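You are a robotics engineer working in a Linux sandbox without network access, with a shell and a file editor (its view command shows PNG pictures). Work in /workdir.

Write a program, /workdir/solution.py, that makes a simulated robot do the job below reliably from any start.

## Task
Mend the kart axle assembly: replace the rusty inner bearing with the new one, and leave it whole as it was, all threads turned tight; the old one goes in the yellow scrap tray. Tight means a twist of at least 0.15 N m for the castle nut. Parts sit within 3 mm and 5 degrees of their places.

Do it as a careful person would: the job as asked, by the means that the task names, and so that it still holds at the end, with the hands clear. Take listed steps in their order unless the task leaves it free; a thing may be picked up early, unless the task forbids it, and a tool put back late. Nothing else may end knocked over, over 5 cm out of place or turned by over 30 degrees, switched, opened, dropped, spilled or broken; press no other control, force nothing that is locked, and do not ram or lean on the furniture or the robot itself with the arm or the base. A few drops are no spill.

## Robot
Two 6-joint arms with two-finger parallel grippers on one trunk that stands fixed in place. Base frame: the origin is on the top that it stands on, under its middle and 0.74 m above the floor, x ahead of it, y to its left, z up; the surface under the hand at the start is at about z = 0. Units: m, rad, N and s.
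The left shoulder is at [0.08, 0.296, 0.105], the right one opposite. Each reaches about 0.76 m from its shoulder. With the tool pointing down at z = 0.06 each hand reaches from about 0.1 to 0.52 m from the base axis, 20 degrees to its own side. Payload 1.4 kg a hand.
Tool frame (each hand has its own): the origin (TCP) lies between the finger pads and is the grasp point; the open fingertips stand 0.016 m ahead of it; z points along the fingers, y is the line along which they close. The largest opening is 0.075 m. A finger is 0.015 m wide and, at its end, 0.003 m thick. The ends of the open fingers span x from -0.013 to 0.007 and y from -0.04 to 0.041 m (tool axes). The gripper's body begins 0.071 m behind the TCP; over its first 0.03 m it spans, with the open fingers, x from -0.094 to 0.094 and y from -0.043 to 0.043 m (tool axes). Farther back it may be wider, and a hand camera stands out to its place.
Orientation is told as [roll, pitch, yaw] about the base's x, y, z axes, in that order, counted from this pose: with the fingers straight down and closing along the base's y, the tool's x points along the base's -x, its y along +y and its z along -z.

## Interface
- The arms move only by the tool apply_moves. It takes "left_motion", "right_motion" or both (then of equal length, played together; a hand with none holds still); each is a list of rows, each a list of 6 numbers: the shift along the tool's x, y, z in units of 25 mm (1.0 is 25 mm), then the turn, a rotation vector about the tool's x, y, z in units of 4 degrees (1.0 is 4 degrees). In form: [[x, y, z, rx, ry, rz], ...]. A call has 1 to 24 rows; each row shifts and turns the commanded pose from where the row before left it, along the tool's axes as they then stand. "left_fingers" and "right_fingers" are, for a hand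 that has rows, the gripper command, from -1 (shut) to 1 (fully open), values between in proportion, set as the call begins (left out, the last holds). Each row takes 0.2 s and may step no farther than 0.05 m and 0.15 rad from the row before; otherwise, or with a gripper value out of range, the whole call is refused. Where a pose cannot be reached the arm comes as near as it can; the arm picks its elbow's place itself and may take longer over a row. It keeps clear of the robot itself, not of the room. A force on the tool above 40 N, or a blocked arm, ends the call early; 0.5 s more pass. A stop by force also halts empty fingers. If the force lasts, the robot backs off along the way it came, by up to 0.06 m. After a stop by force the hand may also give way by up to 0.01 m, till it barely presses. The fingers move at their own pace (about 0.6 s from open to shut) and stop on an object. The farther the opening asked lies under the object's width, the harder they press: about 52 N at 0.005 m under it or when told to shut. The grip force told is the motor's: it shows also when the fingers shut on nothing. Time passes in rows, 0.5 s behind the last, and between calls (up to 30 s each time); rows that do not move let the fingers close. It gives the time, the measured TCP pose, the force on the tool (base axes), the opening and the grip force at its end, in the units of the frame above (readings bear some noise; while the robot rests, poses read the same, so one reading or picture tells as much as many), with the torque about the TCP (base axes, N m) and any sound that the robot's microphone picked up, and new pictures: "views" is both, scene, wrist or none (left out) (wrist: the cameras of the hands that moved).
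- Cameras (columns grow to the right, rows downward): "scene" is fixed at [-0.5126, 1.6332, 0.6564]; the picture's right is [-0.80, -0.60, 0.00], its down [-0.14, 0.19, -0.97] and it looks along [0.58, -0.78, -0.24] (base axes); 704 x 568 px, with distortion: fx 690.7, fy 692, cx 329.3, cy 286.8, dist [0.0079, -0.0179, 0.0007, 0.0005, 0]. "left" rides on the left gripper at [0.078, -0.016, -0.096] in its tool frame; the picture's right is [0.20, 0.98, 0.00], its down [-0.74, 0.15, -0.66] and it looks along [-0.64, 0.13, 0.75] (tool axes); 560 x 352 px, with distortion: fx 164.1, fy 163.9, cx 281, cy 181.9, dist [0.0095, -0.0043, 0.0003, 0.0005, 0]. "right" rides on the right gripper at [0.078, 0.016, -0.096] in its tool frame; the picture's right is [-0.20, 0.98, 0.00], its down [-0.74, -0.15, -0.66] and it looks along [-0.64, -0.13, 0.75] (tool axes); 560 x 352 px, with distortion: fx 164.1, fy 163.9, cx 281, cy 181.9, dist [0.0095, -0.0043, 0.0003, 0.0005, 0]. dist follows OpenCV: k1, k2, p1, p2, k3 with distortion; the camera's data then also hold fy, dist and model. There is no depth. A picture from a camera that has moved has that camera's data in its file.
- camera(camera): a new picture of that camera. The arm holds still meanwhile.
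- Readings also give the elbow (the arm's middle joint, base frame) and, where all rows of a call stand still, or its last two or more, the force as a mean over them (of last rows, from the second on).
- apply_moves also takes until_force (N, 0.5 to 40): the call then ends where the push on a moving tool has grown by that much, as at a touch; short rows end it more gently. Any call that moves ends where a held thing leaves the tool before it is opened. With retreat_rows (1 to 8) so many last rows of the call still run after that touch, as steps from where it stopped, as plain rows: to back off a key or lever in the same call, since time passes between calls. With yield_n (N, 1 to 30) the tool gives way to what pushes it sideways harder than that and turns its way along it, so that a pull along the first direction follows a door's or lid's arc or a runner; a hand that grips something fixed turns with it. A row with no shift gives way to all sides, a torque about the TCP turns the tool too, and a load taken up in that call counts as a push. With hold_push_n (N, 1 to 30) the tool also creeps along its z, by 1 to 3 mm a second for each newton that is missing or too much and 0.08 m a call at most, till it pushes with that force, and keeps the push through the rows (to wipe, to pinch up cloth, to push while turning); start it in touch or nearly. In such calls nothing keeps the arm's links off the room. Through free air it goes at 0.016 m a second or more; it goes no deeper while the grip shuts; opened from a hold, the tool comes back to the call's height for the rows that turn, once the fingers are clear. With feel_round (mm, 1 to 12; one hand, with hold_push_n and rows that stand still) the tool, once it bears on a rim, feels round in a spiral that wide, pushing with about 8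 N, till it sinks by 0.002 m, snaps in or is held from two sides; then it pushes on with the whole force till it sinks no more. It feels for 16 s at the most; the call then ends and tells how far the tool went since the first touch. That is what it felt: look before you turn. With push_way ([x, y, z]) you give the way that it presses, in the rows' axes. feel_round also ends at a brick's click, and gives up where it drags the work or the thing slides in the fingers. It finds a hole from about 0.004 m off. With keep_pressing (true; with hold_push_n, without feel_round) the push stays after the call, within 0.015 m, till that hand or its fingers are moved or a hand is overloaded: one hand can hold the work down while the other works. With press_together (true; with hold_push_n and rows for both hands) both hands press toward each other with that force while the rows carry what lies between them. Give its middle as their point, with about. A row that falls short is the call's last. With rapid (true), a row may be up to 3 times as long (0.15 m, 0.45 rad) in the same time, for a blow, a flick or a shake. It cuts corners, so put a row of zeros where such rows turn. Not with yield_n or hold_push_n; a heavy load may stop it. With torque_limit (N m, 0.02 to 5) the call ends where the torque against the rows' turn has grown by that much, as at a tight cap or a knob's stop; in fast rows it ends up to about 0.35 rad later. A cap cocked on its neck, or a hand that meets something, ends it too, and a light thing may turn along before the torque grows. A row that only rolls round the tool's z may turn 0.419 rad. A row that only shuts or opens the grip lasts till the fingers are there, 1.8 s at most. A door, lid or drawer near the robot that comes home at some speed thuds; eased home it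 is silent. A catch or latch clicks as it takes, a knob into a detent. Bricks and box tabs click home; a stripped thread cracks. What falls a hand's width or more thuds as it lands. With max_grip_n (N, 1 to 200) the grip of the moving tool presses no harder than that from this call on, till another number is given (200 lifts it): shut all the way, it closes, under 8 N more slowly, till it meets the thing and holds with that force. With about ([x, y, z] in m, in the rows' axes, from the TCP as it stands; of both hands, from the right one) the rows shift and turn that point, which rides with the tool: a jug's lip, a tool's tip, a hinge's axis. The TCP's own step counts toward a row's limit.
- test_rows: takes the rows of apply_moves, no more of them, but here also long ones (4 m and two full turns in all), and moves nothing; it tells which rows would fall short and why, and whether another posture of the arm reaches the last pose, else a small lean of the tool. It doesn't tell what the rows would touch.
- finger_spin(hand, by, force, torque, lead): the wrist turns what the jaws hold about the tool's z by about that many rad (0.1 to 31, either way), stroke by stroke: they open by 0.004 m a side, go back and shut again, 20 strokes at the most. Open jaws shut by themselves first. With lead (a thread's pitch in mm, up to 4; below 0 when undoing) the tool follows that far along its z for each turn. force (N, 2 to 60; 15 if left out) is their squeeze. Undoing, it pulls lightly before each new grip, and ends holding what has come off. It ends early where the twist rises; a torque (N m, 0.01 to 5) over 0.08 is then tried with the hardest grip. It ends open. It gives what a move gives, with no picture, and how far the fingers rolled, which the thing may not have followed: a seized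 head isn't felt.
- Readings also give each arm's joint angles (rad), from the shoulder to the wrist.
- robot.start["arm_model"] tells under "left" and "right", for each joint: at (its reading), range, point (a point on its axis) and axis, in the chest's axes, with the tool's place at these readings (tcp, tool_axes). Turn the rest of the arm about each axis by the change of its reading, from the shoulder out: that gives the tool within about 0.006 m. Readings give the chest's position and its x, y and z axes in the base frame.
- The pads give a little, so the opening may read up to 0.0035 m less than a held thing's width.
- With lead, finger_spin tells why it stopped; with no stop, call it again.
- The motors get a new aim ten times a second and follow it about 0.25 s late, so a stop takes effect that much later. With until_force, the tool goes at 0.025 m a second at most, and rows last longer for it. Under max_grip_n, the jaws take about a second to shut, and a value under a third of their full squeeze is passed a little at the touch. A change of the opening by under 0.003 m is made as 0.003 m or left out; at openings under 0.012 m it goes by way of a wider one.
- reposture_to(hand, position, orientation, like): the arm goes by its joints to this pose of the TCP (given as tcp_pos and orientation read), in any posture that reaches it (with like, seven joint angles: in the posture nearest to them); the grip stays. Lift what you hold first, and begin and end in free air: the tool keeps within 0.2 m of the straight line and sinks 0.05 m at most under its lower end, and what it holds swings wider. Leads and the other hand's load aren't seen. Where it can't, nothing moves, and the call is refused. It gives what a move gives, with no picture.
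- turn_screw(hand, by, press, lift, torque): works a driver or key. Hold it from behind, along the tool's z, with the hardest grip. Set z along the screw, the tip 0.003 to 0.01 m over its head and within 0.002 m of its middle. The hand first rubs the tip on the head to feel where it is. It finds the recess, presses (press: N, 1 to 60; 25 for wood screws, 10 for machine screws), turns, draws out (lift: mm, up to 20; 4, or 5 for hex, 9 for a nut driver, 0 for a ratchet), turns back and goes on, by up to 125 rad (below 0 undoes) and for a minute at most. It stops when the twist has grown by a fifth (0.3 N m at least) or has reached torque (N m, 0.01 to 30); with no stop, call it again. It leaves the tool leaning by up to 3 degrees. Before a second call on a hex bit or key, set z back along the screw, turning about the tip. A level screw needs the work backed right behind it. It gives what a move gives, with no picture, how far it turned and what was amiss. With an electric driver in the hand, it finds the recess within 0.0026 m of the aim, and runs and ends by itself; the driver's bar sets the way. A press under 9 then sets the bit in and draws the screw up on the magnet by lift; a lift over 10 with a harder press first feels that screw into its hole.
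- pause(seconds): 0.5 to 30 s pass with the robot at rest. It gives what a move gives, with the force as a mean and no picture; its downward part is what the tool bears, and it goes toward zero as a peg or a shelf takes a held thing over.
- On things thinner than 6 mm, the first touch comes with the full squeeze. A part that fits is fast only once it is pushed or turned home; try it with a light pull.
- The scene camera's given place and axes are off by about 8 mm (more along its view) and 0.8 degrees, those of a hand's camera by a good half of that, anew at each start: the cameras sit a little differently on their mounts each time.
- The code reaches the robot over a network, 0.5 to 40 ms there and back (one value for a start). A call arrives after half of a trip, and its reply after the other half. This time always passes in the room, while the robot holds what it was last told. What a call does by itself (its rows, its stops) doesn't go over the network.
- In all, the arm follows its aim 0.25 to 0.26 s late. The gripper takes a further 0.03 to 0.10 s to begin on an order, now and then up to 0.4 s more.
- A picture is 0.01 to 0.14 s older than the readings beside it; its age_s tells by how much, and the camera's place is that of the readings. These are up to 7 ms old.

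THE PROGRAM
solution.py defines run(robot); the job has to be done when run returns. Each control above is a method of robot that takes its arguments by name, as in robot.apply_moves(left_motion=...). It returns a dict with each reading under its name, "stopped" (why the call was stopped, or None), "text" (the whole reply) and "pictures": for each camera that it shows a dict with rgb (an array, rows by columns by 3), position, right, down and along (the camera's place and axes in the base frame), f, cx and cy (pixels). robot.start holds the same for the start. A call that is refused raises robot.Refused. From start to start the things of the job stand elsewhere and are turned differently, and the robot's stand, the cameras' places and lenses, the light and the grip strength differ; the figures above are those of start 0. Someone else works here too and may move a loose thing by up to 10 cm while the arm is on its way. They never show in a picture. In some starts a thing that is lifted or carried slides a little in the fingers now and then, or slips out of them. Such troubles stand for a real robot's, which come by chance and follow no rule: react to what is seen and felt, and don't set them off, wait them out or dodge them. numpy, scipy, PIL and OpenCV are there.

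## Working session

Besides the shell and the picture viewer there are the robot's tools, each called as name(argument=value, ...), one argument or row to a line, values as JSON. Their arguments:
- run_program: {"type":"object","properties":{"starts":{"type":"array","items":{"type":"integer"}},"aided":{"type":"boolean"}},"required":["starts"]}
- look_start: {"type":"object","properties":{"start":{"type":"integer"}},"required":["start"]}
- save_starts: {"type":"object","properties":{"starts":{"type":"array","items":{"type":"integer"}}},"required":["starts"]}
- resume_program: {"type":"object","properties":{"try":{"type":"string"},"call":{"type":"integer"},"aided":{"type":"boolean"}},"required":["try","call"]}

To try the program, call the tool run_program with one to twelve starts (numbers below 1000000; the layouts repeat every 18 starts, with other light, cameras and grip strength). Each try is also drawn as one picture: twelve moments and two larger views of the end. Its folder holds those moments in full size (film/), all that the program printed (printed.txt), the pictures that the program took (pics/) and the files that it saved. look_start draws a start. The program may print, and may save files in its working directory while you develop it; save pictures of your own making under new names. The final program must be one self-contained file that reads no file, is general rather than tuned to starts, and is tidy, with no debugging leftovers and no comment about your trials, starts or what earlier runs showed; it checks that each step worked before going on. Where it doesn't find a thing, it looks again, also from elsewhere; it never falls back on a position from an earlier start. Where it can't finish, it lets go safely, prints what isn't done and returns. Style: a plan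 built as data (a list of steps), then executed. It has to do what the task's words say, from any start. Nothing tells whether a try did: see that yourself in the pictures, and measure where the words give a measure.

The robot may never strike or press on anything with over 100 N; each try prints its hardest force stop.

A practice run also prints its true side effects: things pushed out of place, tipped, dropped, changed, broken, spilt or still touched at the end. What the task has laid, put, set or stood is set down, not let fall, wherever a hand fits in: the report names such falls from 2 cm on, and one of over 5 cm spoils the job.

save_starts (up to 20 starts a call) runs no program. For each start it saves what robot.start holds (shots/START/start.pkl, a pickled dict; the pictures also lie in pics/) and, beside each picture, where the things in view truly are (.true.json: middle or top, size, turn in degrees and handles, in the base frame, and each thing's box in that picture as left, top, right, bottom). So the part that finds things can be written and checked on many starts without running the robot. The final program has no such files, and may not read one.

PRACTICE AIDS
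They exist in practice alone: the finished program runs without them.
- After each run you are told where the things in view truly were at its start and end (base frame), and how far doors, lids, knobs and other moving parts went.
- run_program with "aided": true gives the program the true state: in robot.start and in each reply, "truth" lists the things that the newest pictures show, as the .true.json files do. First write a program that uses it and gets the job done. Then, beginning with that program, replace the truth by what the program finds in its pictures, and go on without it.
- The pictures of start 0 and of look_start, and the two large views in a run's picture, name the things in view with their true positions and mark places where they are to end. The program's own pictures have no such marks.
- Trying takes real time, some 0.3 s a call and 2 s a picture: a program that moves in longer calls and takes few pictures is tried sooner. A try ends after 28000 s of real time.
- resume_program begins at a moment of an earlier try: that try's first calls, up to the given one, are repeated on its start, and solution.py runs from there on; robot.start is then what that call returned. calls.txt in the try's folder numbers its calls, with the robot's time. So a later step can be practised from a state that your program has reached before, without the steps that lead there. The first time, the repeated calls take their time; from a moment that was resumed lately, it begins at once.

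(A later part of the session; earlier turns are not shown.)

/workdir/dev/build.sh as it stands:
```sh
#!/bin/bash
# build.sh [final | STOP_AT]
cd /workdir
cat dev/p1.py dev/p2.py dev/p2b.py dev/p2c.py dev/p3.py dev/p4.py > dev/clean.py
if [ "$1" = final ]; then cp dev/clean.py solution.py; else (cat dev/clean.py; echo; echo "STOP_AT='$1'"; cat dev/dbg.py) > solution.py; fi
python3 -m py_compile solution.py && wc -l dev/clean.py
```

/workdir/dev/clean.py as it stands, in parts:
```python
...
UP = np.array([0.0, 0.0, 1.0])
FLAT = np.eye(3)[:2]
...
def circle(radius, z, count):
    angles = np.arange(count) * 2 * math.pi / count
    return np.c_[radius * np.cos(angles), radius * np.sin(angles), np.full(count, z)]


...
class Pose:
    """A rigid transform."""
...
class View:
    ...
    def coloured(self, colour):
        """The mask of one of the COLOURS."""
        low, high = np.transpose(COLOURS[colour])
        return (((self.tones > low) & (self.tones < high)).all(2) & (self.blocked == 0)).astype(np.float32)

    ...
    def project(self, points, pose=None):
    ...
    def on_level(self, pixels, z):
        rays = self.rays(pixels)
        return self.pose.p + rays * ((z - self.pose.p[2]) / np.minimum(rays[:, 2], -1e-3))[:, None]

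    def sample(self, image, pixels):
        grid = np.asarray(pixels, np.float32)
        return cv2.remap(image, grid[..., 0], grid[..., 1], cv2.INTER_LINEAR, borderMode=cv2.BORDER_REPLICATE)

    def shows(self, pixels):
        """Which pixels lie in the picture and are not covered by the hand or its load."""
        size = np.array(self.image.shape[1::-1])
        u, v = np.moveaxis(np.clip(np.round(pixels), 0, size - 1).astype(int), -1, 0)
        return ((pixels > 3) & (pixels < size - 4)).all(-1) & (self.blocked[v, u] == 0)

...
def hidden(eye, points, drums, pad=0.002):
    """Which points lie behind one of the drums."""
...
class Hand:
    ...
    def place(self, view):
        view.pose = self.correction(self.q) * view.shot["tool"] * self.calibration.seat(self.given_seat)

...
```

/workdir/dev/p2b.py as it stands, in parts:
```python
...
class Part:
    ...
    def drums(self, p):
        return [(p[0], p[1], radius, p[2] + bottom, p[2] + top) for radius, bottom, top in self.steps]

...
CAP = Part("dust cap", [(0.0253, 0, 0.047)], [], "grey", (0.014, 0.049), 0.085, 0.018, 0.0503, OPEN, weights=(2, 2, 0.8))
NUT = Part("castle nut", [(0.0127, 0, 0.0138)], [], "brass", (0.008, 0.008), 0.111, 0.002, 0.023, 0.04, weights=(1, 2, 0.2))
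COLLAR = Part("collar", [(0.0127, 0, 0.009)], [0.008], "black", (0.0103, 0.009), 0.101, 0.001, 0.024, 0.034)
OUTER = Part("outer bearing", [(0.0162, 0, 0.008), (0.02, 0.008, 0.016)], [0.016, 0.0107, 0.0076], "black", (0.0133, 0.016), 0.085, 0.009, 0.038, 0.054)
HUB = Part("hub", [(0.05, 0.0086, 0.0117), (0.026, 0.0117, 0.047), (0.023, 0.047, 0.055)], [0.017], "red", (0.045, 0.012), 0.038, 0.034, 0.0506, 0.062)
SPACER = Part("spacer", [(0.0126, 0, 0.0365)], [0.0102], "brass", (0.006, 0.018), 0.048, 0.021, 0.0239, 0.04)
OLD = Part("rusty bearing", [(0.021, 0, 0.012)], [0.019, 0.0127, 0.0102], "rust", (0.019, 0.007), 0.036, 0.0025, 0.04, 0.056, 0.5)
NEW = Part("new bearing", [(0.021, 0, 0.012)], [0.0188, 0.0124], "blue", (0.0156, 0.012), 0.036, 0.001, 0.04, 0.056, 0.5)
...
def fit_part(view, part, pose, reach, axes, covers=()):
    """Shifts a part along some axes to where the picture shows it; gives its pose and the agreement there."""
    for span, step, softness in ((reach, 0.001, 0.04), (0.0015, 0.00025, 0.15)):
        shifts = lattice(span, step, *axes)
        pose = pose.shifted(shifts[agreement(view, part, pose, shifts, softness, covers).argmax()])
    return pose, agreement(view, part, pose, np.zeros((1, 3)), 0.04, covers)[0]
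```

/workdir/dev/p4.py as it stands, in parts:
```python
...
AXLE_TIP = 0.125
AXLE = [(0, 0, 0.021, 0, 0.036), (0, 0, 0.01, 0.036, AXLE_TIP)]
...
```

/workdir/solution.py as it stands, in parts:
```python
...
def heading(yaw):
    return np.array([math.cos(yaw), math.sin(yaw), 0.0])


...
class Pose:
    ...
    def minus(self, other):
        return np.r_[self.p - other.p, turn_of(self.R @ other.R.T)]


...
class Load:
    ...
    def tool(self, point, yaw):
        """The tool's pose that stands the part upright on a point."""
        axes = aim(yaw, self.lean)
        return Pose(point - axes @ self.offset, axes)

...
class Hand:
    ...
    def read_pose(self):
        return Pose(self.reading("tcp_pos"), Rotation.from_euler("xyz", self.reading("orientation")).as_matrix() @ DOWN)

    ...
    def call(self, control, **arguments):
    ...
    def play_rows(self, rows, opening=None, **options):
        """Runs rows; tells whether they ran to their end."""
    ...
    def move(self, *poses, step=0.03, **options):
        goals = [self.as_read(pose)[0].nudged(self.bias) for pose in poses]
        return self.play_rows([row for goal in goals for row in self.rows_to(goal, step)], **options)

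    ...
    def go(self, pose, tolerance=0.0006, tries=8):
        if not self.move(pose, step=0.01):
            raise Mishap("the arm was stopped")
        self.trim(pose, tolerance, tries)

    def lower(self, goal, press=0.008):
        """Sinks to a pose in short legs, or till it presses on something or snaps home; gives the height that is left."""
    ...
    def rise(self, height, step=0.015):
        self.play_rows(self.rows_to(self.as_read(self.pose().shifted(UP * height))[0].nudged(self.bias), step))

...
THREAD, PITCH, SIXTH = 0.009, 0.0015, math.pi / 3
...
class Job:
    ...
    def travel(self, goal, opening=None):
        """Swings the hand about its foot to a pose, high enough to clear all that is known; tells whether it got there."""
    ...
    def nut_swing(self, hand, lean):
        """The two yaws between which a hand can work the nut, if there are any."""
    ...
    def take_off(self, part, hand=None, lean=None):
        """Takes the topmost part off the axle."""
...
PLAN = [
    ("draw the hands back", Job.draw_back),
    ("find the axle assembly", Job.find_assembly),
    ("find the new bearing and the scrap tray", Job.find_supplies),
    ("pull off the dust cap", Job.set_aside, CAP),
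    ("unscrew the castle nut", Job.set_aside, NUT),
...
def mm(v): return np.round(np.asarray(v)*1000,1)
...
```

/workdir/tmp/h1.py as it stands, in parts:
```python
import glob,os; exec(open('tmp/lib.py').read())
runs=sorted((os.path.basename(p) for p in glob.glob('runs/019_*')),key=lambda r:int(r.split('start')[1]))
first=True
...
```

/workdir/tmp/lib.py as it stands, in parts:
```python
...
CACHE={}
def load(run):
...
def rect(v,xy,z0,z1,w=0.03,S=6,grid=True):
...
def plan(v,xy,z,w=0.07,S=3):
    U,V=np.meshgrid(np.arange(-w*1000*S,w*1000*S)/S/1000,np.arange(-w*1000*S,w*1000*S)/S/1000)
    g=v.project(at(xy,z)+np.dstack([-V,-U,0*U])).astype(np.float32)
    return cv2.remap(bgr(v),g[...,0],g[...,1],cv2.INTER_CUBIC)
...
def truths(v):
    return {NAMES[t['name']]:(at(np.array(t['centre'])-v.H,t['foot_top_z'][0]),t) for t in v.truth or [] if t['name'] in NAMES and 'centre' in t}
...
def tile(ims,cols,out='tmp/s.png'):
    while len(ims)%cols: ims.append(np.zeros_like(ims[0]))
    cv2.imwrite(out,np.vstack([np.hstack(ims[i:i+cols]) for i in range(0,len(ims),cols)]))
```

```bash
cd /workdir && sh() { awk -v a=$2 -v b=$3 '$1+0>=a && $1+0<=b {p=1} $1+0>b {p=0} p' runs/$1/trace.txt | sed 's/  */ /g; s/\[ /[/g' | cut -c1-${4:-230}; }; sh 019_start15 491 500 330; echo; grep '^398' runs/018_start2/trace.txt | cut -c130-; echo; sh 019_start15 578 596; echo; sh 019_start5 207 220; tail -5 runs/019_start5/calls.txt | cut -c1-200
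```

```text
491 l 627.5 at [-0.9 120.1 24.9] [-36.5 17.7] lag [1.1 -0.1 3.2] [-0.2 -0.4 0.1] F [0.6, -1.5, 1.3] Tz 0.09 w 54.0 rows 1 
# = lower P[-0.9 120.1 26.2][-36.5 17.7] -> -0.0013
492 l 628.9 at [-1.3 120.4 23.4] [-36.5 17.3] lag [0.2 -0.5 1.6] [0.2 -0.1 -0. ] F [1.4, 0.0, 2.3] Tz -0.04 w 38.1 rows 1 
493 l 630.0 at [-4.7 123. 39.1] [-36.5 16.1] lag [-2.7 2.1 -5.1] [0.6 0.6 0. ] F [0.7, 0.7, -3.1] Tz -0.01 w 38.1 rows 3 
494 l picture
495 l 631.3 at [0.9 94.4 89.9] [-40.6 16.8] lag [4.1 93.8 -82.6] [0.7 0.6 12.9] F [0.5, 0.7, -1.1] Tz 0.03 w 0.0 rows 14 stopped in row 4 (left hand): the held thing left the tool; the commanded pose is now the measured one
# !!!! mount outer bearing Mishap('the outer bearing slipped out of the fingers')
# > recover 
496 l 632.4 at [1.1 94.7 89.9] [-40.5 16.8] lag [0.5 0.5 0. ] [-0. -0. 0.2] F [0.2, -0.3, 0.0] Tz 0.02 w 54.3 rows 1 
497 l 633.8 at [0.2 94.9 130.7] [-40.6 16.1] lag [-0.6 0.6 -4.3] [0.5 0.4 0. ] F [0.3, 0.1, -2.8] Tz 0.03 w 54.3 rows 4 
# > pick_up outer bearing
# = is_allowed P[0.9 95.6 86.3][-58.1 22.9] P[0.9 95.6 26.3][-58.1 22.9] -> True
# = choose_grip outer bearing [2.5 93. 0. ] -> (left,-1.0148,0.4)
498 l 635.7 at [1.5 95.6 79.9] [-58.1 22.8] lag [0.8 0.2 2.3] [0.2 -0.1 0.1] F [-0.1, -1.1, 1.9] Tz 0.07 w 54.3 rows 6 
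499 l picture
# find outer bearing view 499 hint [2.5 93. 0. ] -> [-7.4 122.9 0. ] 0.73
# = is_allowed P[-8.9 124. 86.2][-37. 17.2] P[-8.9 124. 26.2][-37. 17.2] -> True
# = choose_grip outer bearing [-7.4 122.9 0. ] -> (left,-0.6464,0.3)
500 l 638.0 at [-7.8 121.3 74.1] [-37.4 17.4] lag [1.1 -2.8 0.9] [-0.3 -0.1 -0.4] F [0.8, 0.2, 1.9] Tz -0.02 w 54.3 rows 6 

ows 20 stopped in row 4 (right hand): the held thing left the tool; the commanded pose is now the measured one

578 l 710.9 at [-59.7 100.8 19. ] [-50.5 17.5] lag [0. -1.4 0.7] [-0.1 -0.3 -0.1] F [1.4, -0.3, -0.8] Tz -0.02 w 39.6 rows 1 
# = lower P[-60.2 100.8 10.2][-50.6 17.3] -> 0.0082
579 l 711.6 at [-60. 100.6 18.9] [-50.7 17.5] lag [0.9 -1. 1. ] [-0.3 -0.4 0.1] F [-1.1, 1.3, 0.5] Tz 0.02 w 39.6 rows 1 
580 l 712.4 at [-60. 100.6 18.9] [-50.7 17.5] lag [1.2 -1.1 1.4] [-0.4 -0.5 0.1] F [-0.7, 0.5, 0.9] Tz 0.07 w 39.6 rows 1 
581 l 713.3 at [-60.1 100.6 18.9] [-50.5 17.5] lag [1.1 -1.1 1.4] [-0.4 -0.5 0.3] F [0.5, 0.2, 0.3] Tz 0.0 w 23.1 rows 1 
582 l 714.4 at [-62.7 103.6 39.2] [-50.6 16.3] lag [-1.8 2. -4. ] [0.7 0.4 0. ] F [0.2, 0.7, -2.4] Tz -0.04 w 24.0 rows 3 
583 l picture
# > screw_on 
584 l 718.0 at [-2.4 2. 163.4] [0. 17.4] lag [-0.6 2.1 -1.3] [-0. 0.1 0. ] F [-3.0, 6.4, -4.6] Tz -0.11 w 22.8 rows 14 
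585 l picture
586 l 719.1 at [-2.7 1.4 163. ] [0. 17.3] lag [-1. 1.5 0.9] [-0. 0.2 0. ] F [-1.1, 2.8, -1.7] Tz -0.02 w 22.8 rows 3 
587 l 720.1 at [-2.6 -0.2 151. ] [0.1 17.2] lag [-1. -0.3 1. ] [0. 0.4 0.1] F [1.0, -1.9, 1.1] Tz -0.04 w 22.8 rows 2 
588 l 720.8 at [-2.3 -0.7 149.7] [0. 17.3] lag [-0.8 -0.4 1.5] [0. 0.5 0.2] F [0.6, -1.7, 1.9] Tz 0.02 w 22.8 rows 1 
589 l 721.5 at [-2. -1.3 148.2] [-0.1 17.3] lag [-1.1 -1.6 0.8] [0. 0.7 0.1] F [0.7, -1.0, 0.9] Tz 0.02 w 22.8 rows 1 
590 l 722.2 at [-1.3 -0.3 146.5] [-0.1 17.6] lag [-1.2 -2.1 -1.3] [0.2 0.6 -0.1] F [1.2, -2.4, 0.8] Tz 0.0 w 22.8 rows 1 
591 l 723.0 at [-1.2 -0.1 146.7] [-0.1 17.4] lag [-0.8 -2.2 -2.8] [0.3 0.7 -0.1] F [2.0, -5.4, 2.4] Tz 0.07 w 22.8 rows 1 
592 l 723.7 at [-1.1 -0.1 146.7] [-0.1 17.4] lag [-0.4 -2.2 -4.5] [0.4 0.8 -0.1] F [-0.2, -1.7, -0.9] Tz 0.02 w 22.8 rows 1 
593 l 724.4 at [-1.3 -0.1 146.8] [-0.1 17.4] lag [-0.1 -2.2 -5.9] [0.6 0.8 -0.2] F [0.1, -1.8, -2.3] Tz -0.02 w 22.8 rows 1 
594 l 725.2 at [-1.1 0.7 147.5] [-0. 17.4] lag [-0.2 -2. -6.7] [0.8 0.9 -0.3] F [-1.3, 1.5, -4.0] Tz -0.01 w 22.8 rows 1 
595 l 725.9 at [-1.7 0.8 150.8] [0.2 17.8] lag [-0.4 -1.4 -4.3] [0.5 0.6 -0.1] F [-0.6, 0.3, -2.2] Tz -0.01 w 22.8 rows 1 
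596 l 726.8 at [-2.1 0.3 150.1] [0.1 17.9] lag [0.5 -0.9 -1. ] [0.5 0.5 0.1] F [2.3, -2.6, 1.4] Tz -0.01 w 22.8 rows 2 

207 l 323.2 at [-4.4 1.9 168.6] [-46.6 17.3] lag [-3. 0.5 0.7] [-0. -0.1 -0.3] F [-2.6, 1.1, -2.3] Tz -0.02 w 54.1 rows 11 
208 l picture
# stand share 0.86
209 l 324.6 at [-2.2 1. 128.5] [-46.4 16.6] lag [-1.5 -0.9 -1.3] [0.5 0.3 -0.4] F [2.7, -2.8, 2.1] Tz 0.0 w 54.1 rows 4 
210 l 325.3 at [-2.5 0.9 124. ] [-46.4 16.9] lag [-1.3 -0.2 -2.4] [0.5 0.5 -0.2] F [0.0, -1.2, 0.6] Tz 0.0 w 54.1 rows 1 
211 l 326.2 at [-1.3 0.7 118.9] [-46.3 17.1] lag [-0.8 -0.9 -1.3] [0.4 0.3 -0.2] F [2.2, -2.8, 1.6] Tz 0.04 w 54.1 rows 2 
212 l 327.1 at [-0.9 0.5 114.1] [-46.3 17.3] lag [-0.4 -1.4 -0.1] [0.3 0.2 -0.3] F [1.1, -2.3, 1.6] Tz -0.01 w 54.1 rows 2 
213 l 328.0 at [-1. 1. 109.4] [-46.2 17.1] lag [-0.3 -1.3 -1. ] [0.4 0.3 -0.1] F [-0.1, -0.6, 2.0] Tz 0.07 w 54.1 rows 2 
# = lower P[-1.3 1.3 111.2][-46.2 17.2] -> -0.0018
214 l 328.8 at [-0.8 1.4 109.5] [-46.2 17.3] lag [0.2 -1.3 -2.3] [0.3 0.3 -0.1] F [3.2, -3.7, 1.2] Tz 0.04 w 54.1 rows 1 
215 l 329.5 at [-1. 1.2 110. ] [-46.2 17.3] lag [0.4 -1.4 -3.1] [0.3 0.3 -0.1] F [1.9, -1.8, 0.7] Tz 0.03 w 54.1 rows 1 
216 l 330.2 at [-0.6 1.6 110.3] [-46.2 17.3] lag [0.5 -1.7 -3.8] [0.2 0.2 -0.2] F [0.7, -2.3, -0.7] Tz -0.02 w 54.1 rows 1 
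217 l 330.9 at [-1.1 2.1 110.3] [-46.1 17.1] lag [0.8 -0.6 -4.5] [0.2 0.3 -0. ] F [1.2, -1.0, -1.4] Tz -0.04 w 54.1 rows 1 
218 l 332.4 at [-1.8 1.7 110.5] [-46.1 17.1] lag [-0.2 -1.3 -4.3] [0.2 0.3 -0.1] F [0.6, -0.2, 0.5] Tz 0.01 w 42.9 rows 1 
219 l 333.3 at [-2. 1.8 110.5] [-46.1 17. ] lag [-0.4 -1.2 -4.3] [0.3 0.3 -0.1] F [0.6, -0.7, -1.5] Tz -0.02 w 53.8 rows 1 
# !! take_off outer bearing Mishap('the fingers missed the outer bearing')
# !!!! set_aside outer bearing Mishap('the fingers missed the outer bearing')
# > recover 
220 l 334.6 at [-3.7 2.5 170. ] [-46.3 17.7] lag [0.4 0.6 1.4] [-0.4 -0.2 -0. ] F [-2.1, 0.6, -1.1] Tz 0.02 w 53.8 rows 4 
1106 1240.7 s apply_moves
1107 1242.0 s apply_moves
1108 1242.0 s camera
1109 1244.9 s apply_moves
1110 1249.2 s apply_moves
```

```bash
cd /workdir && cat > tmp/h2.py <<'EOF'
import glob,os; exec(open('tmp/lib.py').read())
ims=[]
for run in ('019_start3','019_start5'):
    for v in load(run):
        if v.tag.endswith('after'): ims.append(rect(v,(0,0),0.0,0.15,0.055,2,False))
tile(ims,7,'tmp/s.png')
ims=[]
vs=load('019_start3')
for v in vs[3:13]:
    if v.tag=='calibrate': ims.append(plan(v,(0,0),0.0705,0.06,2))
ims=ims[2:9]
for v in vs:
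    if HUB.name in (v.lying or {}) and 'hub' in v.tag or v.tag.startswith('park') and HUB.name in v.lying and SPACER.name not in v.lying: ims.append(plan(v,v.lying['hub'],0.0325,0.06,2))
for v in vs:
    if v.tag.endswith('after'): ims.append(plan(v,(0,0),0.0705,0.06,2))
ims=ims[:10]+ims[-5:-1]
tile(ims,7,'tmp/z.png')
a,b=cv2.imread('tmp/s.png'),cv2.imread('tmp/z.png'); w=min(a.shape[1],b.shape[1]); cv2.imwrite('tmp/s.png',np.vstack([np.pad(a,((0,0),(0,b.shape[1]-a.shape[1]),(0,0))),b]))
EOF
python3 tmp/h2.py
```

```text
(no output)
```

View /workdir/tmp/s.png

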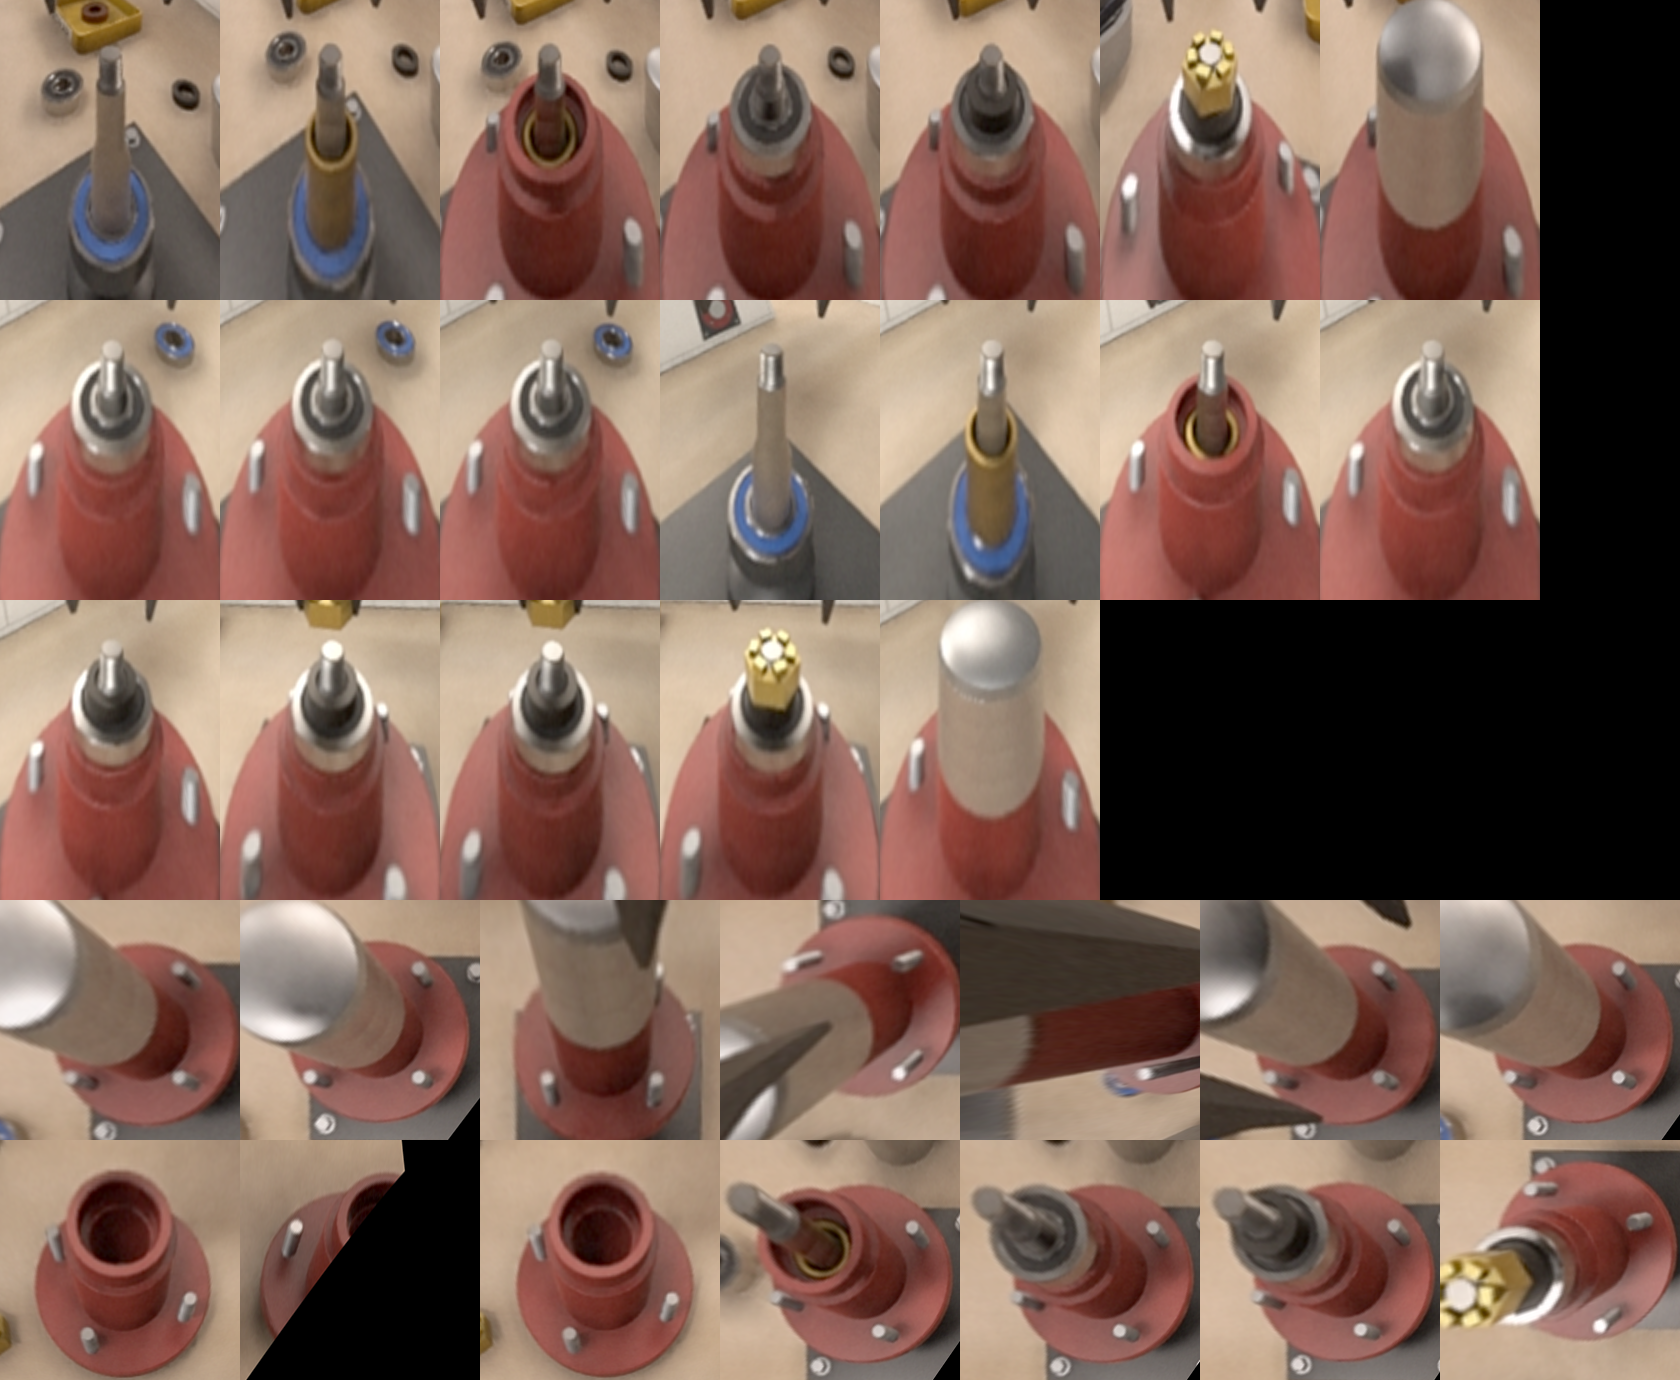

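```bash
cd /workdir && cat > tmp/h3.py <<'EOF'
import glob,os; exec(open('tmp/lib.py').read())
runs=sorted((os.path.basename(p) for p in glob.glob('runs/019_*')),key=lambda r:int(r.split('start')[1]))
ORDER=[NEW,SPACER,HUB,OUTER,COLLAR,NUT,CAP]
def mounted(v):
    return [p for p in [OLD]+ORDER if any(np.allclose(p.drums(UP*p.seat)[0],d,atol=0.0101) and abs(d[2]-p.steps[0][0])<1e-6 and abs(d[4]-d[3]-p.steps[0][2]+p.steps[0][1])<1e-6 for d in v.drums[2:])]
def stud_angle(view, place, covers):
    points = place + np.vstack([circle(0.037, z, 360) for z in (0.016, 0.021, 0.026)])
    pixels = view.project(points)
    behind = view.on_level(pixels, place[2]+0.0117)
    seen = view.shows(pixels) & ~hidden(view.pose.p, points, [d for d in covers if d[2]<0.04]) & (np.linalg.norm((behind-place)[:,:2],axis=1)<0.048)
    pale = (1-view.sample(view.coloured("red"), pixels[None])[0])*seen
    profile = gaussian_filter1d(pale.reshape(-1,90).sum(0)/np.maximum(seen.reshape(-1,90).sum(0),1),3,mode='wrap')
    return profile.argmax(), profile.max(), np.median(profile)
pos={p:[] for p in ORDER+[OLD]}; neg={p:[] for p in ORDER+[OLD]}
for run in runs:
    out=[]
    for v in load(run):
        T=truths(v); m=mounted(v)
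        near=np.linalg.norm(v.pose.p[:2])<0.09 and v.pose.p[2]>0.24
        if HUB in m and HUB in T and (v.tag.endswith('after') or v.tag.startswith('take_off hub') and not v.tag.endswith('off') or v.tag.startswith('take_off dust') and not v.tag.endswith('off')):
            a,pk,md=stud_angle(v,UP*HUB.seat,v.drums); out.append('%+.0f(%.1f)'%(math.remainder(a-45-T[HUB][1]['yaw'],90),pk-md))
        if near and (v.tag.endswith('after') or v.tag.startswith('take_off') and not v.tag.endswith('off')) and m:
            top=m[-1]
            if top is NEW and v.tag.startswith('take_off'): top=OLD
            def sc(p):
                pose,a=fit_part(v,p,Pose(UP*p.seat),0.002,FLAT,AXLE[1:] if 0 else [(0,0,0.006,0.036,AXLE_TIP)] if p not in (CAP,NUT) else [])
                pts=pose(circle(*p.patch,24)); 
                return a, v.sample(v.coloured(p.colour),v.project(pts)[None]).mean()
            pos[top].append(sc(top))
            nxt=SPACER if top is OLD else (ORDER+[None])[ORDER.index(top)+1]
            if nxt: neg[nxt].append(sc(nxt))
    print(run,*out)
    CACHE.clear()
for p in pos:
    P,N=np.array(pos[p]),np.array(neg[p]).reshape(-1,2)
    print(p.name,len(P),'pos agree',np.round(np.percentile(P[:,0],[0,10,50]),2),'col',np.round(np.percentile(P[:,1],[0,10,50]),2),len(N) and ('neg',np.round(np.percentile(N[:,0],[50,90,100]),2),np.round(np.percentile(N[:,1],[50,90,100]),2)))
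EOF
python3 tmp/h3.py
```

```text
019_start0 -1(0.8) +0(0.8) +0(0.9) -1(0.9) +0(0.8) +5(0.8) -1(0.9)
019_start3 +0(0.8) +0(0.9) +0(1.0) +1(0.9) +3(0.8) -1(0.5) +1(0.9)
019_start5 +1(0.9) +1(0.9) +1(0.9) +1(0.9) +0(1.0) +1(0.9) +1(1.0) +1(0.9) +0(1.0) +0(1.0) -2(1.0) +0(1.0)
019_start7 +1(0.8) +0(0.9) -1(0.7) -2(0.7) -2(0.7) +0(0.9) -2(0.9)
019_start8 -1(0.8) -1(0.8) -1(0.8) +0(0.8) -1(0.7) +1(1.0) +0(0.9) -1(0.8)
019_start9 +0(1.0) +0(1.0) +0(1.0) +1(1.0) +0(1.0) -1(1.0) +0(1.0)
019_start10 -1(0.9) +0(0.9) +0(0.9) -1(0.9) -1(0.9) +0(0.7) +1(0.8)
019_start12 +0(1.0) +0(0.9) +0(0.9) -1(1.0)
019_start13 +0(0.8) +1(0.9) -2(0.6) +0(0.8) +0(0.8) +1(1.0) +0(0.9)
019_start15 +0(1.0) +0(1.0) +1(0.9) +0(1.0) +0(1.0) +0(1.0) +1(1.0) +0(1.0)
019_start16 +0(0.9) -1(0.9)
019_start17 +0(1.0) +1(0.9) +0(1.0) +0(1.0) +0(1.0) -1(0.9) +0(1.0)Traceback (most recent call last):
  File "/workdir/tmp/h3.py", line 36, in <module>
    print(p.name,len(P),'pos agree',np.round(np.percentile(P[:,0],[0,10,50]),2),'col',np.round(np.percentile(P[:,1],[0,10,50]),2),len(N) and ('neg',np.round(np.percentile(N[:,0],[50,90,100]),2),np.round(np.percentile(N[:,1],[50,90,100]),2)))
                                                           ~^^^^^
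IndexError: too many indices for array: array is 1-dimensional, but 2 were indexed
```

```bash
cd /workdir && sed -i 's/<0.09 and v.pose.p\[2\]>0.24/<0.14 and v.pose.p[2]>0.19/; s/^    print(run,\*out)$/    pass/' tmp/h3.py && python3 tmp/h3.py
```

```text
new bearing 10 pos agree [0.64 0.69 0.73] col [0.73 0.75 0.75] 0
spacer 22 pos agree [0.77 0.78 0.81] col [0.72 0.77 0.82] ('neg', array([0.25, 0.33, 0.38]), array([0., 0., 0.]))
hub 22 pos agree [0.72 0.73 0.78] col [0.79 0.83 0.86] ('neg', array([0.03, 0.06, 0.09]), array([0., 0., 0.]))
outer bearing 32 pos agree [0.6  0.65 0.77] col [0.88 0.88 0.91] ('neg', array([0.5 , 0.58, 0.59]), array([0.13, 0.16, 0.17]))
collar 26 pos agree [0.46 0.47 0.58] col [0.69 0.86 0.88] ('neg', array([0.56, 0.63, 0.68]), array([0.84, 1.  , 1.  ]))
castle nut 22 pos agree [0.67 0.68 0.73] col [0.69 0.71 0.74] ('neg', array([0.03, 0.08, 0.16]), array([0., 0., 0.]))
dust cap 22 pos agree [0.8  0.86 0.88] col [1. 1. 1.] ('neg', array([0.21, 0.27, 0.29]), array([0.  , 0.08, 0.43]))
rusty bearing 16 pos agree [0.65 0.66 0.72] col [0.72 0.77 0.8 ] 0
```

```bash
cd /workdir && cat > tmp/h4.py <<'EOF'
import glob,os; exec(open('tmp/lib.py').read())
ims=[]
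for run in ('019_start3','019_start5','019_start7'):
    vs=load(run); k=0
    for v in vs:
        t=[t for t in v.truth if t['name']=='yellow scrap tray']
        if t and (v.tag=='' and v.n>200 or v.tag=='calibrate' and v.n in (20,26)):
            if not ims: print(t)
            im=plan(v,(0.105,0.22),0.028,0.085,2)
            cv2.rectangle(im,(170-120,170-100),(170+120,170+100),(255,0,0),1); cv2.putText(im,f'{run} {v.n}',(3,12),0,0.45,(0,0,255),1)
            ims.append(im)
tile(ims,4)
EOF
python3 tmp/h4.py
```

```text
[{'name': 'yellow scrap tray', 'top': [0.27, 0.15, 0.004], 'size': [0.11, 0.09], 'yaw': -90.0}, {'name': 'yellow scrap tray', 'centre': [0.27, 0.15, 0.014], 'size': [0.12, 0.1, 0.028], 'yaw': -90.0, 'tilt': 0, 'foot_top_z': [0.0, 0.028]}]
```

View /workdir/tmp/s.png

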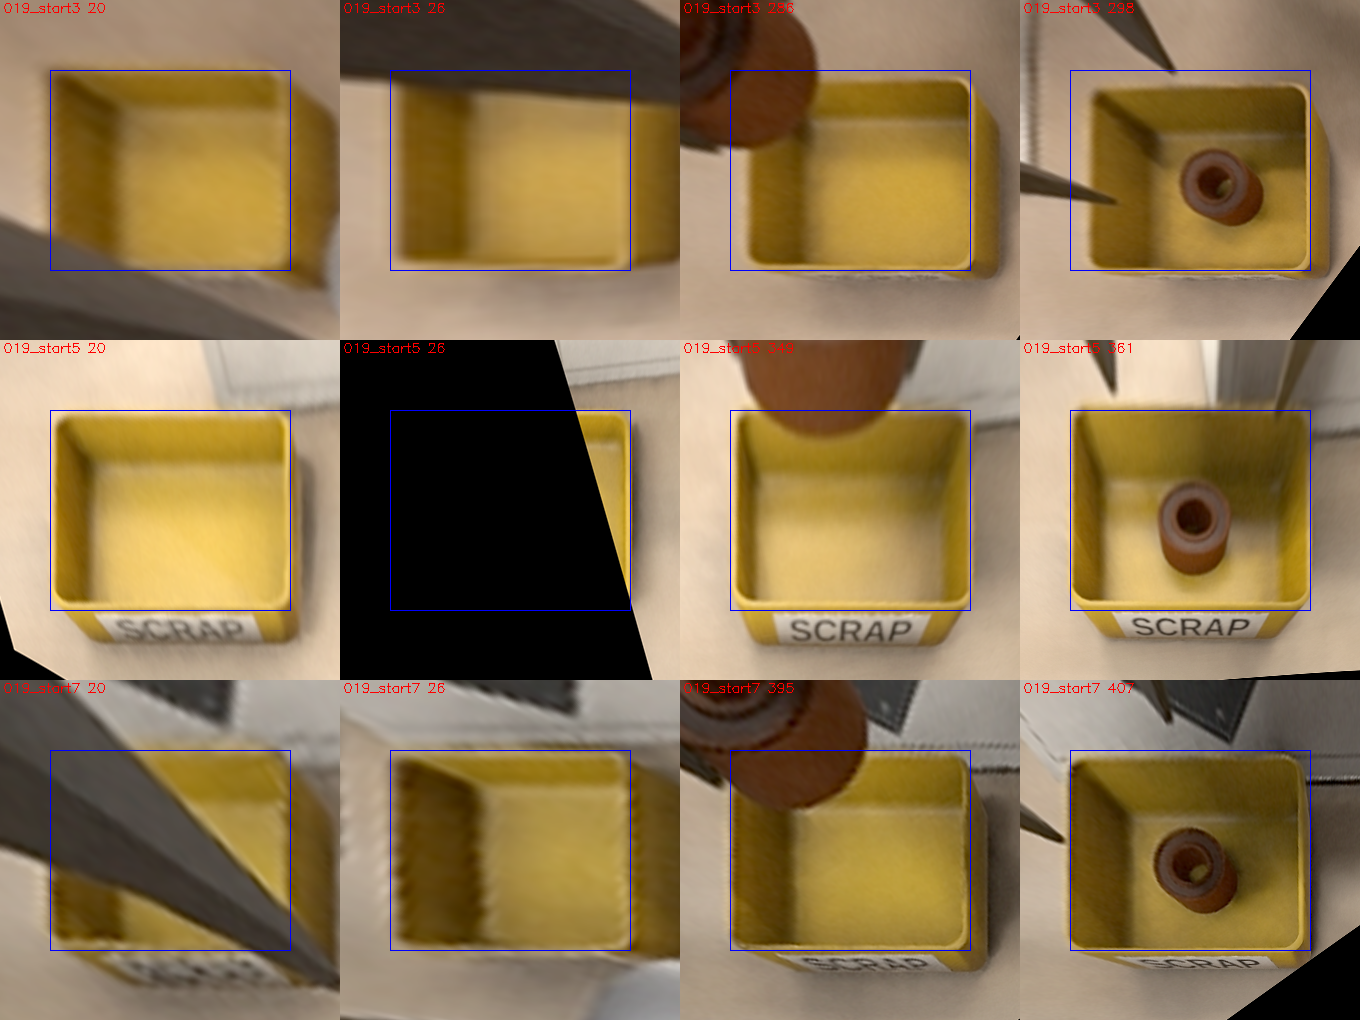

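```bash
cd /workdir && cat > dev/x1.py <<'EOF'

def experiment(job):
    job.take_off(NUT)
    hand=job.hand; load=hand.load; low,high=job.nut_swing(hand,load.lean); yaw=high
    job.travel(load.tool(UP*0.145,yaw))
    seat=NUT.seat+THREAD
    bottom=lambda: hand.pose()(load.offset)
    for method in ('spiral','feel'):
        for ahead,aside in ((2.5,0),(-2.5,1),(0,3),(1,-3),(4.5,0)):
            offset=(ahead*heading(yaw)+aside*heading(yaw+math.pi/2))/1000
            hand.go(load.tool(offset+UP*0.131,yaw),0.001,4)
            left=hand.lower(load.tool(offset+UP*(seat-0.006),yaw))-0.006
            t=_T[0]; z0=bottom()[2]; msg=''
            if left>0.003:
                if method=='spiral':
                    for k in range(3):
                        u=(np.arange(1,25)+24*k)/8
                        hand.move(*[load.tool(offset+heading(math.tau*a)*(0.003+0.0011*a)+UP*(z0-0.005),yaw) for a in u])
                        msg+=f' {mm(bottom())}'
                        if bottom()[2]<z0-0.002: break
                    hand.move(load.tool(bottom(),yaw))
                else:
                    r=hand.call('apply_moves',**{f'{hand.side}_motion':[[0.0]*6]*3},hold_push_n=8,feel_round=5,push_way=(hand.pose().R.T@-UP).tolist())
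                    msg=f' {mm(bottom())} '+' | '.join(l for l in r['text'].split('\n') if not l.startswith(('left_','right_','time','chest','head','truth','pictures','stops so far')))[:200]
                    hand.command=hand.read_pose(); hand.play_rows([[0.0]*6]); msg+=f' lag after still {mm(hand.read_pose().minus(hand.command)[:3])}'
            print(method,(ahead,aside),'left',mm(left),f'{_T[0]-t:.0f}s',msg)
            hand.rise(0.016)
            if method=='feel': print('   free lag',mm(hand.read_pose().minus(hand.command)[:3]))
PLAN[4]=("x",experiment); del PLAN[5:]
EOF
dev/build.sh "" && cat dev/x1.py >> solution.py
```

```text
1522 dev/clean.py
```

run_program(
  starts=[5,0,9],
  aided=true,
)

```text
start 5: the program ran to its end; ended at 493 s after 314 calls; force stops 0; side effects: kh nut is still touched; picture: runs/020_start5/film.png
truly, at the start (base frame, m): new bearing middle [0.378, -0.106, 0.006], turned -32.0 degrees; kart hub middle [0.315, 0.03, 0.066], turned -90.0 degrees; dust cap middle [0.315, 0.03, 0.11], turned -90.0 degrees; yellow scrap tray top [0.42, 0.25, 0.004], turned -90.0 degrees; yellow scrap tray middle [0.42, 0.25, 0.014], turned -90.0 degrees; carton leaflet middle [0.54, -0.471, 0.133], turned 0.0 degrees; motor leaflet middle [0.64, 0.491, 0.133], turned 180.0 degrees; kart axle leaflet middle [0.616, 0.038, 0.133], turned -83.0 degrees; new spark plug middle [0.338, 0.665, 0.049], turned 180.0 degrees; reed block middle [0.272, 0.665, 0.027], turned 180.0 degrees; label feeder middle [0.23, -0.654, 0.038], turned 0.0 degrees; parts block middle [0.26, 0.665, 0.013], turned 180.0 degrees; small returns carton left top flap middle [0.43, -0.695, 0.01], turned to 0.0 degrees (shut 90.0, open 0.0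); small returns carton front top flap middle [0.465, -0.691, 0.004], turned to 0.0 degrees (shut 90.0, open 0.0)
truly, at the end (base frame, m): new bearing middle [0.378, -0.106, 0.006], turned -32.0 degrees; kart hub middle [0.314, 0.031, 0.066], turned -90.0 degrees; flanged outer bearing middle [0.315, 0.03, 0.093], turned -90.0 degrees; axle collar middle [0.315, 0.03, 0.106], turned -90.0 degrees; castle nut middle [0.319, 0.036, 0.133], turned 31.0 degrees; dust cap middle [0.195, 0.031, 0.025], turned -107.0 degrees; yellow scrap tray top [0.42, 0.25, 0.004], turned -90.0 degrees; yellow scrap tray middle [0.42, 0.25, 0.014], turned -90.0 degrees; kart axle leaflet middle [0.616, 0.038, 0.133], turned -83.0 degrees; carton leaflet middle [0.54, -0.471, 0.133], turned 0.0 degrees
truly, parts that move: small returns carton left top flap turns from 90 (shut) to 0 (open) degrees: 0 at the start, 0 to 0 on the way, 0 at the end; small returns carton front top flap turns from 90 (shut) to 0 (open) degrees: 0 at the start, 0 to 0 on the way, 0 at the end
spiral (2.5, 0) left 4.8 17s  [  6.1  -1.9 125.3] [  1.6  -0.8 124.6] [  1.5   0.8 119.8]
spiral (-2.5, 1) left 3.8 6s  [ -0.2  -0.9 119.6]
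spiral (0, 3) left 4.5 12s  [  6.    1.9 124.4] [  1.3   0.6 119.6]
spiral (1, -3) left 4.6 6s  [ -0.1  -0.9 119.7]
spiral (4.5, 0) left 4.3 12s  [  4.4  -3.2 124.6] [  0.7   0.4 120. ]
feel (2.5, 0) left 4.8 18s  [  4.2   0.3 124.8] left joints allow a turn about the tool's z of: [2.967, -1.222] | the left tool went since the first touch: [-0.0002, -0.0004, 0.0003] lag after still [-0.1  0.   0.1]
   free lag [ -6.7   5.3 -16.2]
feel (-2.5, 1) left 2.5 0s 
   free lag [ -7.1   7.1 -15.3]
feel (0, 3) left 3.4 18s  [  1.4   5.3 124.3] left joints allow a turn about the tool's z of: [2.967, -1.222] | the left tool went since the first touch: [-0.0006, -0.0001, -0.0002] lag after still [-0.2  0.  -0.1]
   free lag [ -7.3   6.3 -15.3]
feel (1, -3) left -2.3 0s 
   free lag [ -6.7   7.4 -15.2]
feel (4.5, 0) left 3.3 17s  [  3.7   4.7 124.2] left joints allow a turn about the tool's z of: [2.967, -1.222] | the left tool went since the first touch: [-0.0006, 0.0, 0.0] lag after still [0.1 0.2 0. ]
   free lag [ -7.2   6.7 -15.5]
end 493s calls 311 cpu 15 [('l', True), ('r', False)]

start 0: the program ran to its end; ended at 467 s after 279 calls; force stops 0; side effects: kh nut is still touched; picture: runs/020_start0/film.png
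truly, at the start (base frame, m): new bearing middle [0.183, -0.222, 0.006], turned 43.0 degrees; kart hub middle [0.265, -0.12, 0.066], turned -90.0 degrees; dust cap middle [0.265, -0.12, 0.11], turned -90.0 degrees; yellow scrap tray top [0.37, 0.1, 0.004], turned -90.0 degrees; yellow scrap tray middle [0.37, 0.1, 0.014], turned -90.0 degrees; kart axle leaflet middle [0.545, -0.096, 0.133], turned -87.0 degrees; motor leaflet middle [0.59, 0.341, 0.133], turned 180.0 degrees; new spark plug middle [0.288, 0.515, 0.049], turned 180.0 degrees; carton leaflet middle [0.49, -0.621, 0.133], turned 0.0 degrees; reed block middle [0.222, 0.515, 0.027], turned 180.0 degrees; parts block middle [0.21, 0.515, 0.013], turned 180.0 degrees; small carburetor middle [0.135, 0.515, 0.064], turned 180.0 degrees; filter dish middle [0.3, 0.615, 0.006], turned 180.0 degrees; finned cylinder middle [0.703, 0.526, 0.026], turned -174.0 degrees; pleated filter middle [0.21, 0.615, 0.014], turned 180.0 degrees
truly, at the end (base frame, m): new bearing middle [0.183, -0.222, 0.006], turned 43.0 degrees; kart hub middle [0.264, -0.121, 0.066], turned -90.0 degrees; flanged outer bearing middle [0.265, -0.12, 0.093], turned -90.0 degrees; axle collar middle [0.265, -0.12, 0.106], turned -89.0 degrees; castle nut middle [0.265, -0.113, 0.133], turned -90.0 degrees; dust cap middle [0.285, -0.242, 0.025], turned -119.0 degrees; yellow scrap tray top [0.37, 0.1, 0.004], turned -90.0 degrees; yellow scrap tray middle [0.37, 0.1, 0.014], turned -90.0 degrees; kart axle leaflet middle [0.545, -0.096, 0.133], turned -87.0 degrees; new spark plug middle [0.288, 0.515, 0.049], turned 180.0 degrees; reed block middle [0.222, 0.515, 0.027], turned 180.0 degrees; small carburetor middle [0.135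, 0.515, 0.064], turned 180.0 degrees; parts block middle [0.21, 0.515, 0.013], turned 180.0 degrees; motor leaflet middle [0.59, 0.341, 0.133], turned 180.0 degrees; pleated filter middle [0.21, 0.615, 0.014], turned 180.0 degrees
spiral (2.5, 0) left 5.0 12s  [ -1.    3.  125.2] [ -1.8  -1.7 119.9]
spiral (-2.5, 1) left 4.7 17s  [  2.3  -3.5 125. ] [  3.9  -3.9 125. ] [ -1.5  -2.5 119.9]
spiral (0, 3) left -0.5 0s 
spiral (1, -3) left 8.2 6s  [  3.5   0.  125. ]
spiral (4.5, 0) left 4.6 17s  [ -1.2   3.7 124.8] [  2.5   1.9 124.9] [ -1.9  -1.6 119.9]
feel (2.5, 0) left 5.2 18s  [ -0.6   2.1 124. ] right joints allow a turn about the tool's z of: [3.665, -0.524] | the right tool went since the first touch: [0.0003, 0.0009, 0.0] lag after still [0. 0. 0.]
   free lag [  0.9   1.  -15.4]
feel (-2.5, 1) left 4.0 18s  [  1.9  -4.  123.9] right joints allow a turn about the tool's z of: [3.665, -0.524] | the right tool went since the first touch: [0.0002, 0.0007, -0.0002] lag after still [0.1 0.  0. ]
   free lag [  5.1   4.6 -14.7]
feel (0, 3) left -2.7 0s 
   free lag [  6.1   2.2 -14.6]
feel (1, -3) left 7.6 17s  [  5.1   7.  128.4] right joints allow a turn about the tool's z of: [3.665, -0.524] | the right tool went since the first touch: [-0.0006, 0.0003, 0.0002] lag after still [0. 0. 0.]
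   free lag [ -2.8   3.1 -15.7]
feel (4.5, 0) left 3.3 17s  [ -2.4   7.1 123.7] right joints allow a turn about the tool's z of: [3.665, -0.524] | the right tool went since the first touch: [-0.0009, 0.0001, -0.0005] lag after still [0. 0. 0.]
   free lag [ -5.8   3.9 -14.5]
end 467s calls 276 cpu 15 [('r', True), ('l', False)]

start 9: the program ran to its end; ended at 480 s after 303 calls; force stops 0; side effects: kh nut is still touched; picture: runs/020_start9/film.png
truly, at the start (base frame, m): new bearing middle [0.111, 0.151, 0.006], turned -5.0 degrees; kart hub middle [0.215, 0.03, 0.066], turned -90.0 degrees; dust cap middle [0.215, 0.03, 0.11], turned -90.0 degrees; yellow scrap tray top [0.32, 0.25, 0.004], turned -90.0 degrees; yellow scrap tray middle [0.32, 0.25, 0.014], turned -90.0 degrees; carton leaflet middle [0.44, -0.471, 0.133], turned 0.0 degrees; kart axle leaflet middle [0.535, 0.087, 0.133], turned -103.0 degrees; motor leaflet middle [0.54, 0.491, 0.133], turned 180.0 degrees; new spark plug middle [0.238, 0.665, 0.049], turned 180.0 degrees; reed block middle [0.172, 0.665, 0.027], turned 180.0 degrees
truly, at the end (base frame, m): new bearing middle [0.111, 0.151, 0.006], turned -5.0 degrees; kart hub middle [0.215, 0.031, 0.066], turned -90.0 degrees; flanged outer bearing middle [0.215, 0.03, 0.093], turned -91.0 degrees; axle collar middle [0.215, 0.03, 0.106], turned -91.0 degrees; castle nut middle [0.222, 0.031, 0.133], turned -90.0 degrees; dust cap middle [0.336, 0.031, 0.025], turned -74.0 degrees; yellow scrap tray top [0.32, 0.25, 0.004], turned -90.0 degrees; yellow scrap tray middle [0.32, 0.25, 0.014], turned -90.0 degrees; kart axle leaflet middle [0.535, 0.087, 0.133], turned -103.0 degrees; carton leaflet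 middle [0.44, -0.471, 0.133], turned 0.0 degrees
spiral (2.5, 0) left 5.1 17s  [  4.9  -0.4 125.3] [  9.3  -1.7 125.4] [  1.8   0.9 119.7]
spiral (-2.5, 1) left 3.7 6s  [  0.3  -0.4 119.3]
spiral (0, 3) left 4.3 12s  [  1.    2.  124.2] [  0.5  -0.1 119. ]
spiral (1, -3) left 3.8 12s  [  1.9  -4.3 124. ] [  0.6   0.1 118.6]
spiral (4.5, 0) left 3.7 17s  [  6.5   0.1 123.7] [ 11.8  -2.7 123.8] [  1.6   0.7 118.6]
feel (2.5, 0) left 3.3 18s  [  1.3   1.  123.1] left joints allow a turn about the tool's z of: [3.316, -0.873] | the left tool went since the first touch: [-0.0008, -0.0001, 0.0] lag after still [-1.1 -1.1 -4.8]
   free lag [ -0.3   0.1 -15.6]
feel (-2.5, 1) left 2.0 0s 
   free lag [ -6.5   7.6 -15. ]
feel (0, 3) left 2.7 0s 
   free lag [ -7.4   7.3 -14.4]
feel (1, -3) left 3.3 17s  [  1.3  -0.2 123.5] left joints allow a turn about the tool's z of: [3.316, -1.047] | the left tool went since the first touch: [0.0001, 0.0008, -0.0001] lag after still [0.1 0.1 0. ]
   free lag [ -1.8   8.8 -14.8]
feel (4.5, 0) left 3.2 18s  [  6.1   0.3 123.5] left joints allow a turn about the tool's z of: [3.316, -1.047] | the left tool went since the first touch: [0.0002, 0.0008, -0.0002] lag after still [0.1 0.  0. ]
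   free lag [  3.4   5.6 -14.8]
end 480s calls 300 cpu 16 [('l', True), ('r', False)]
```

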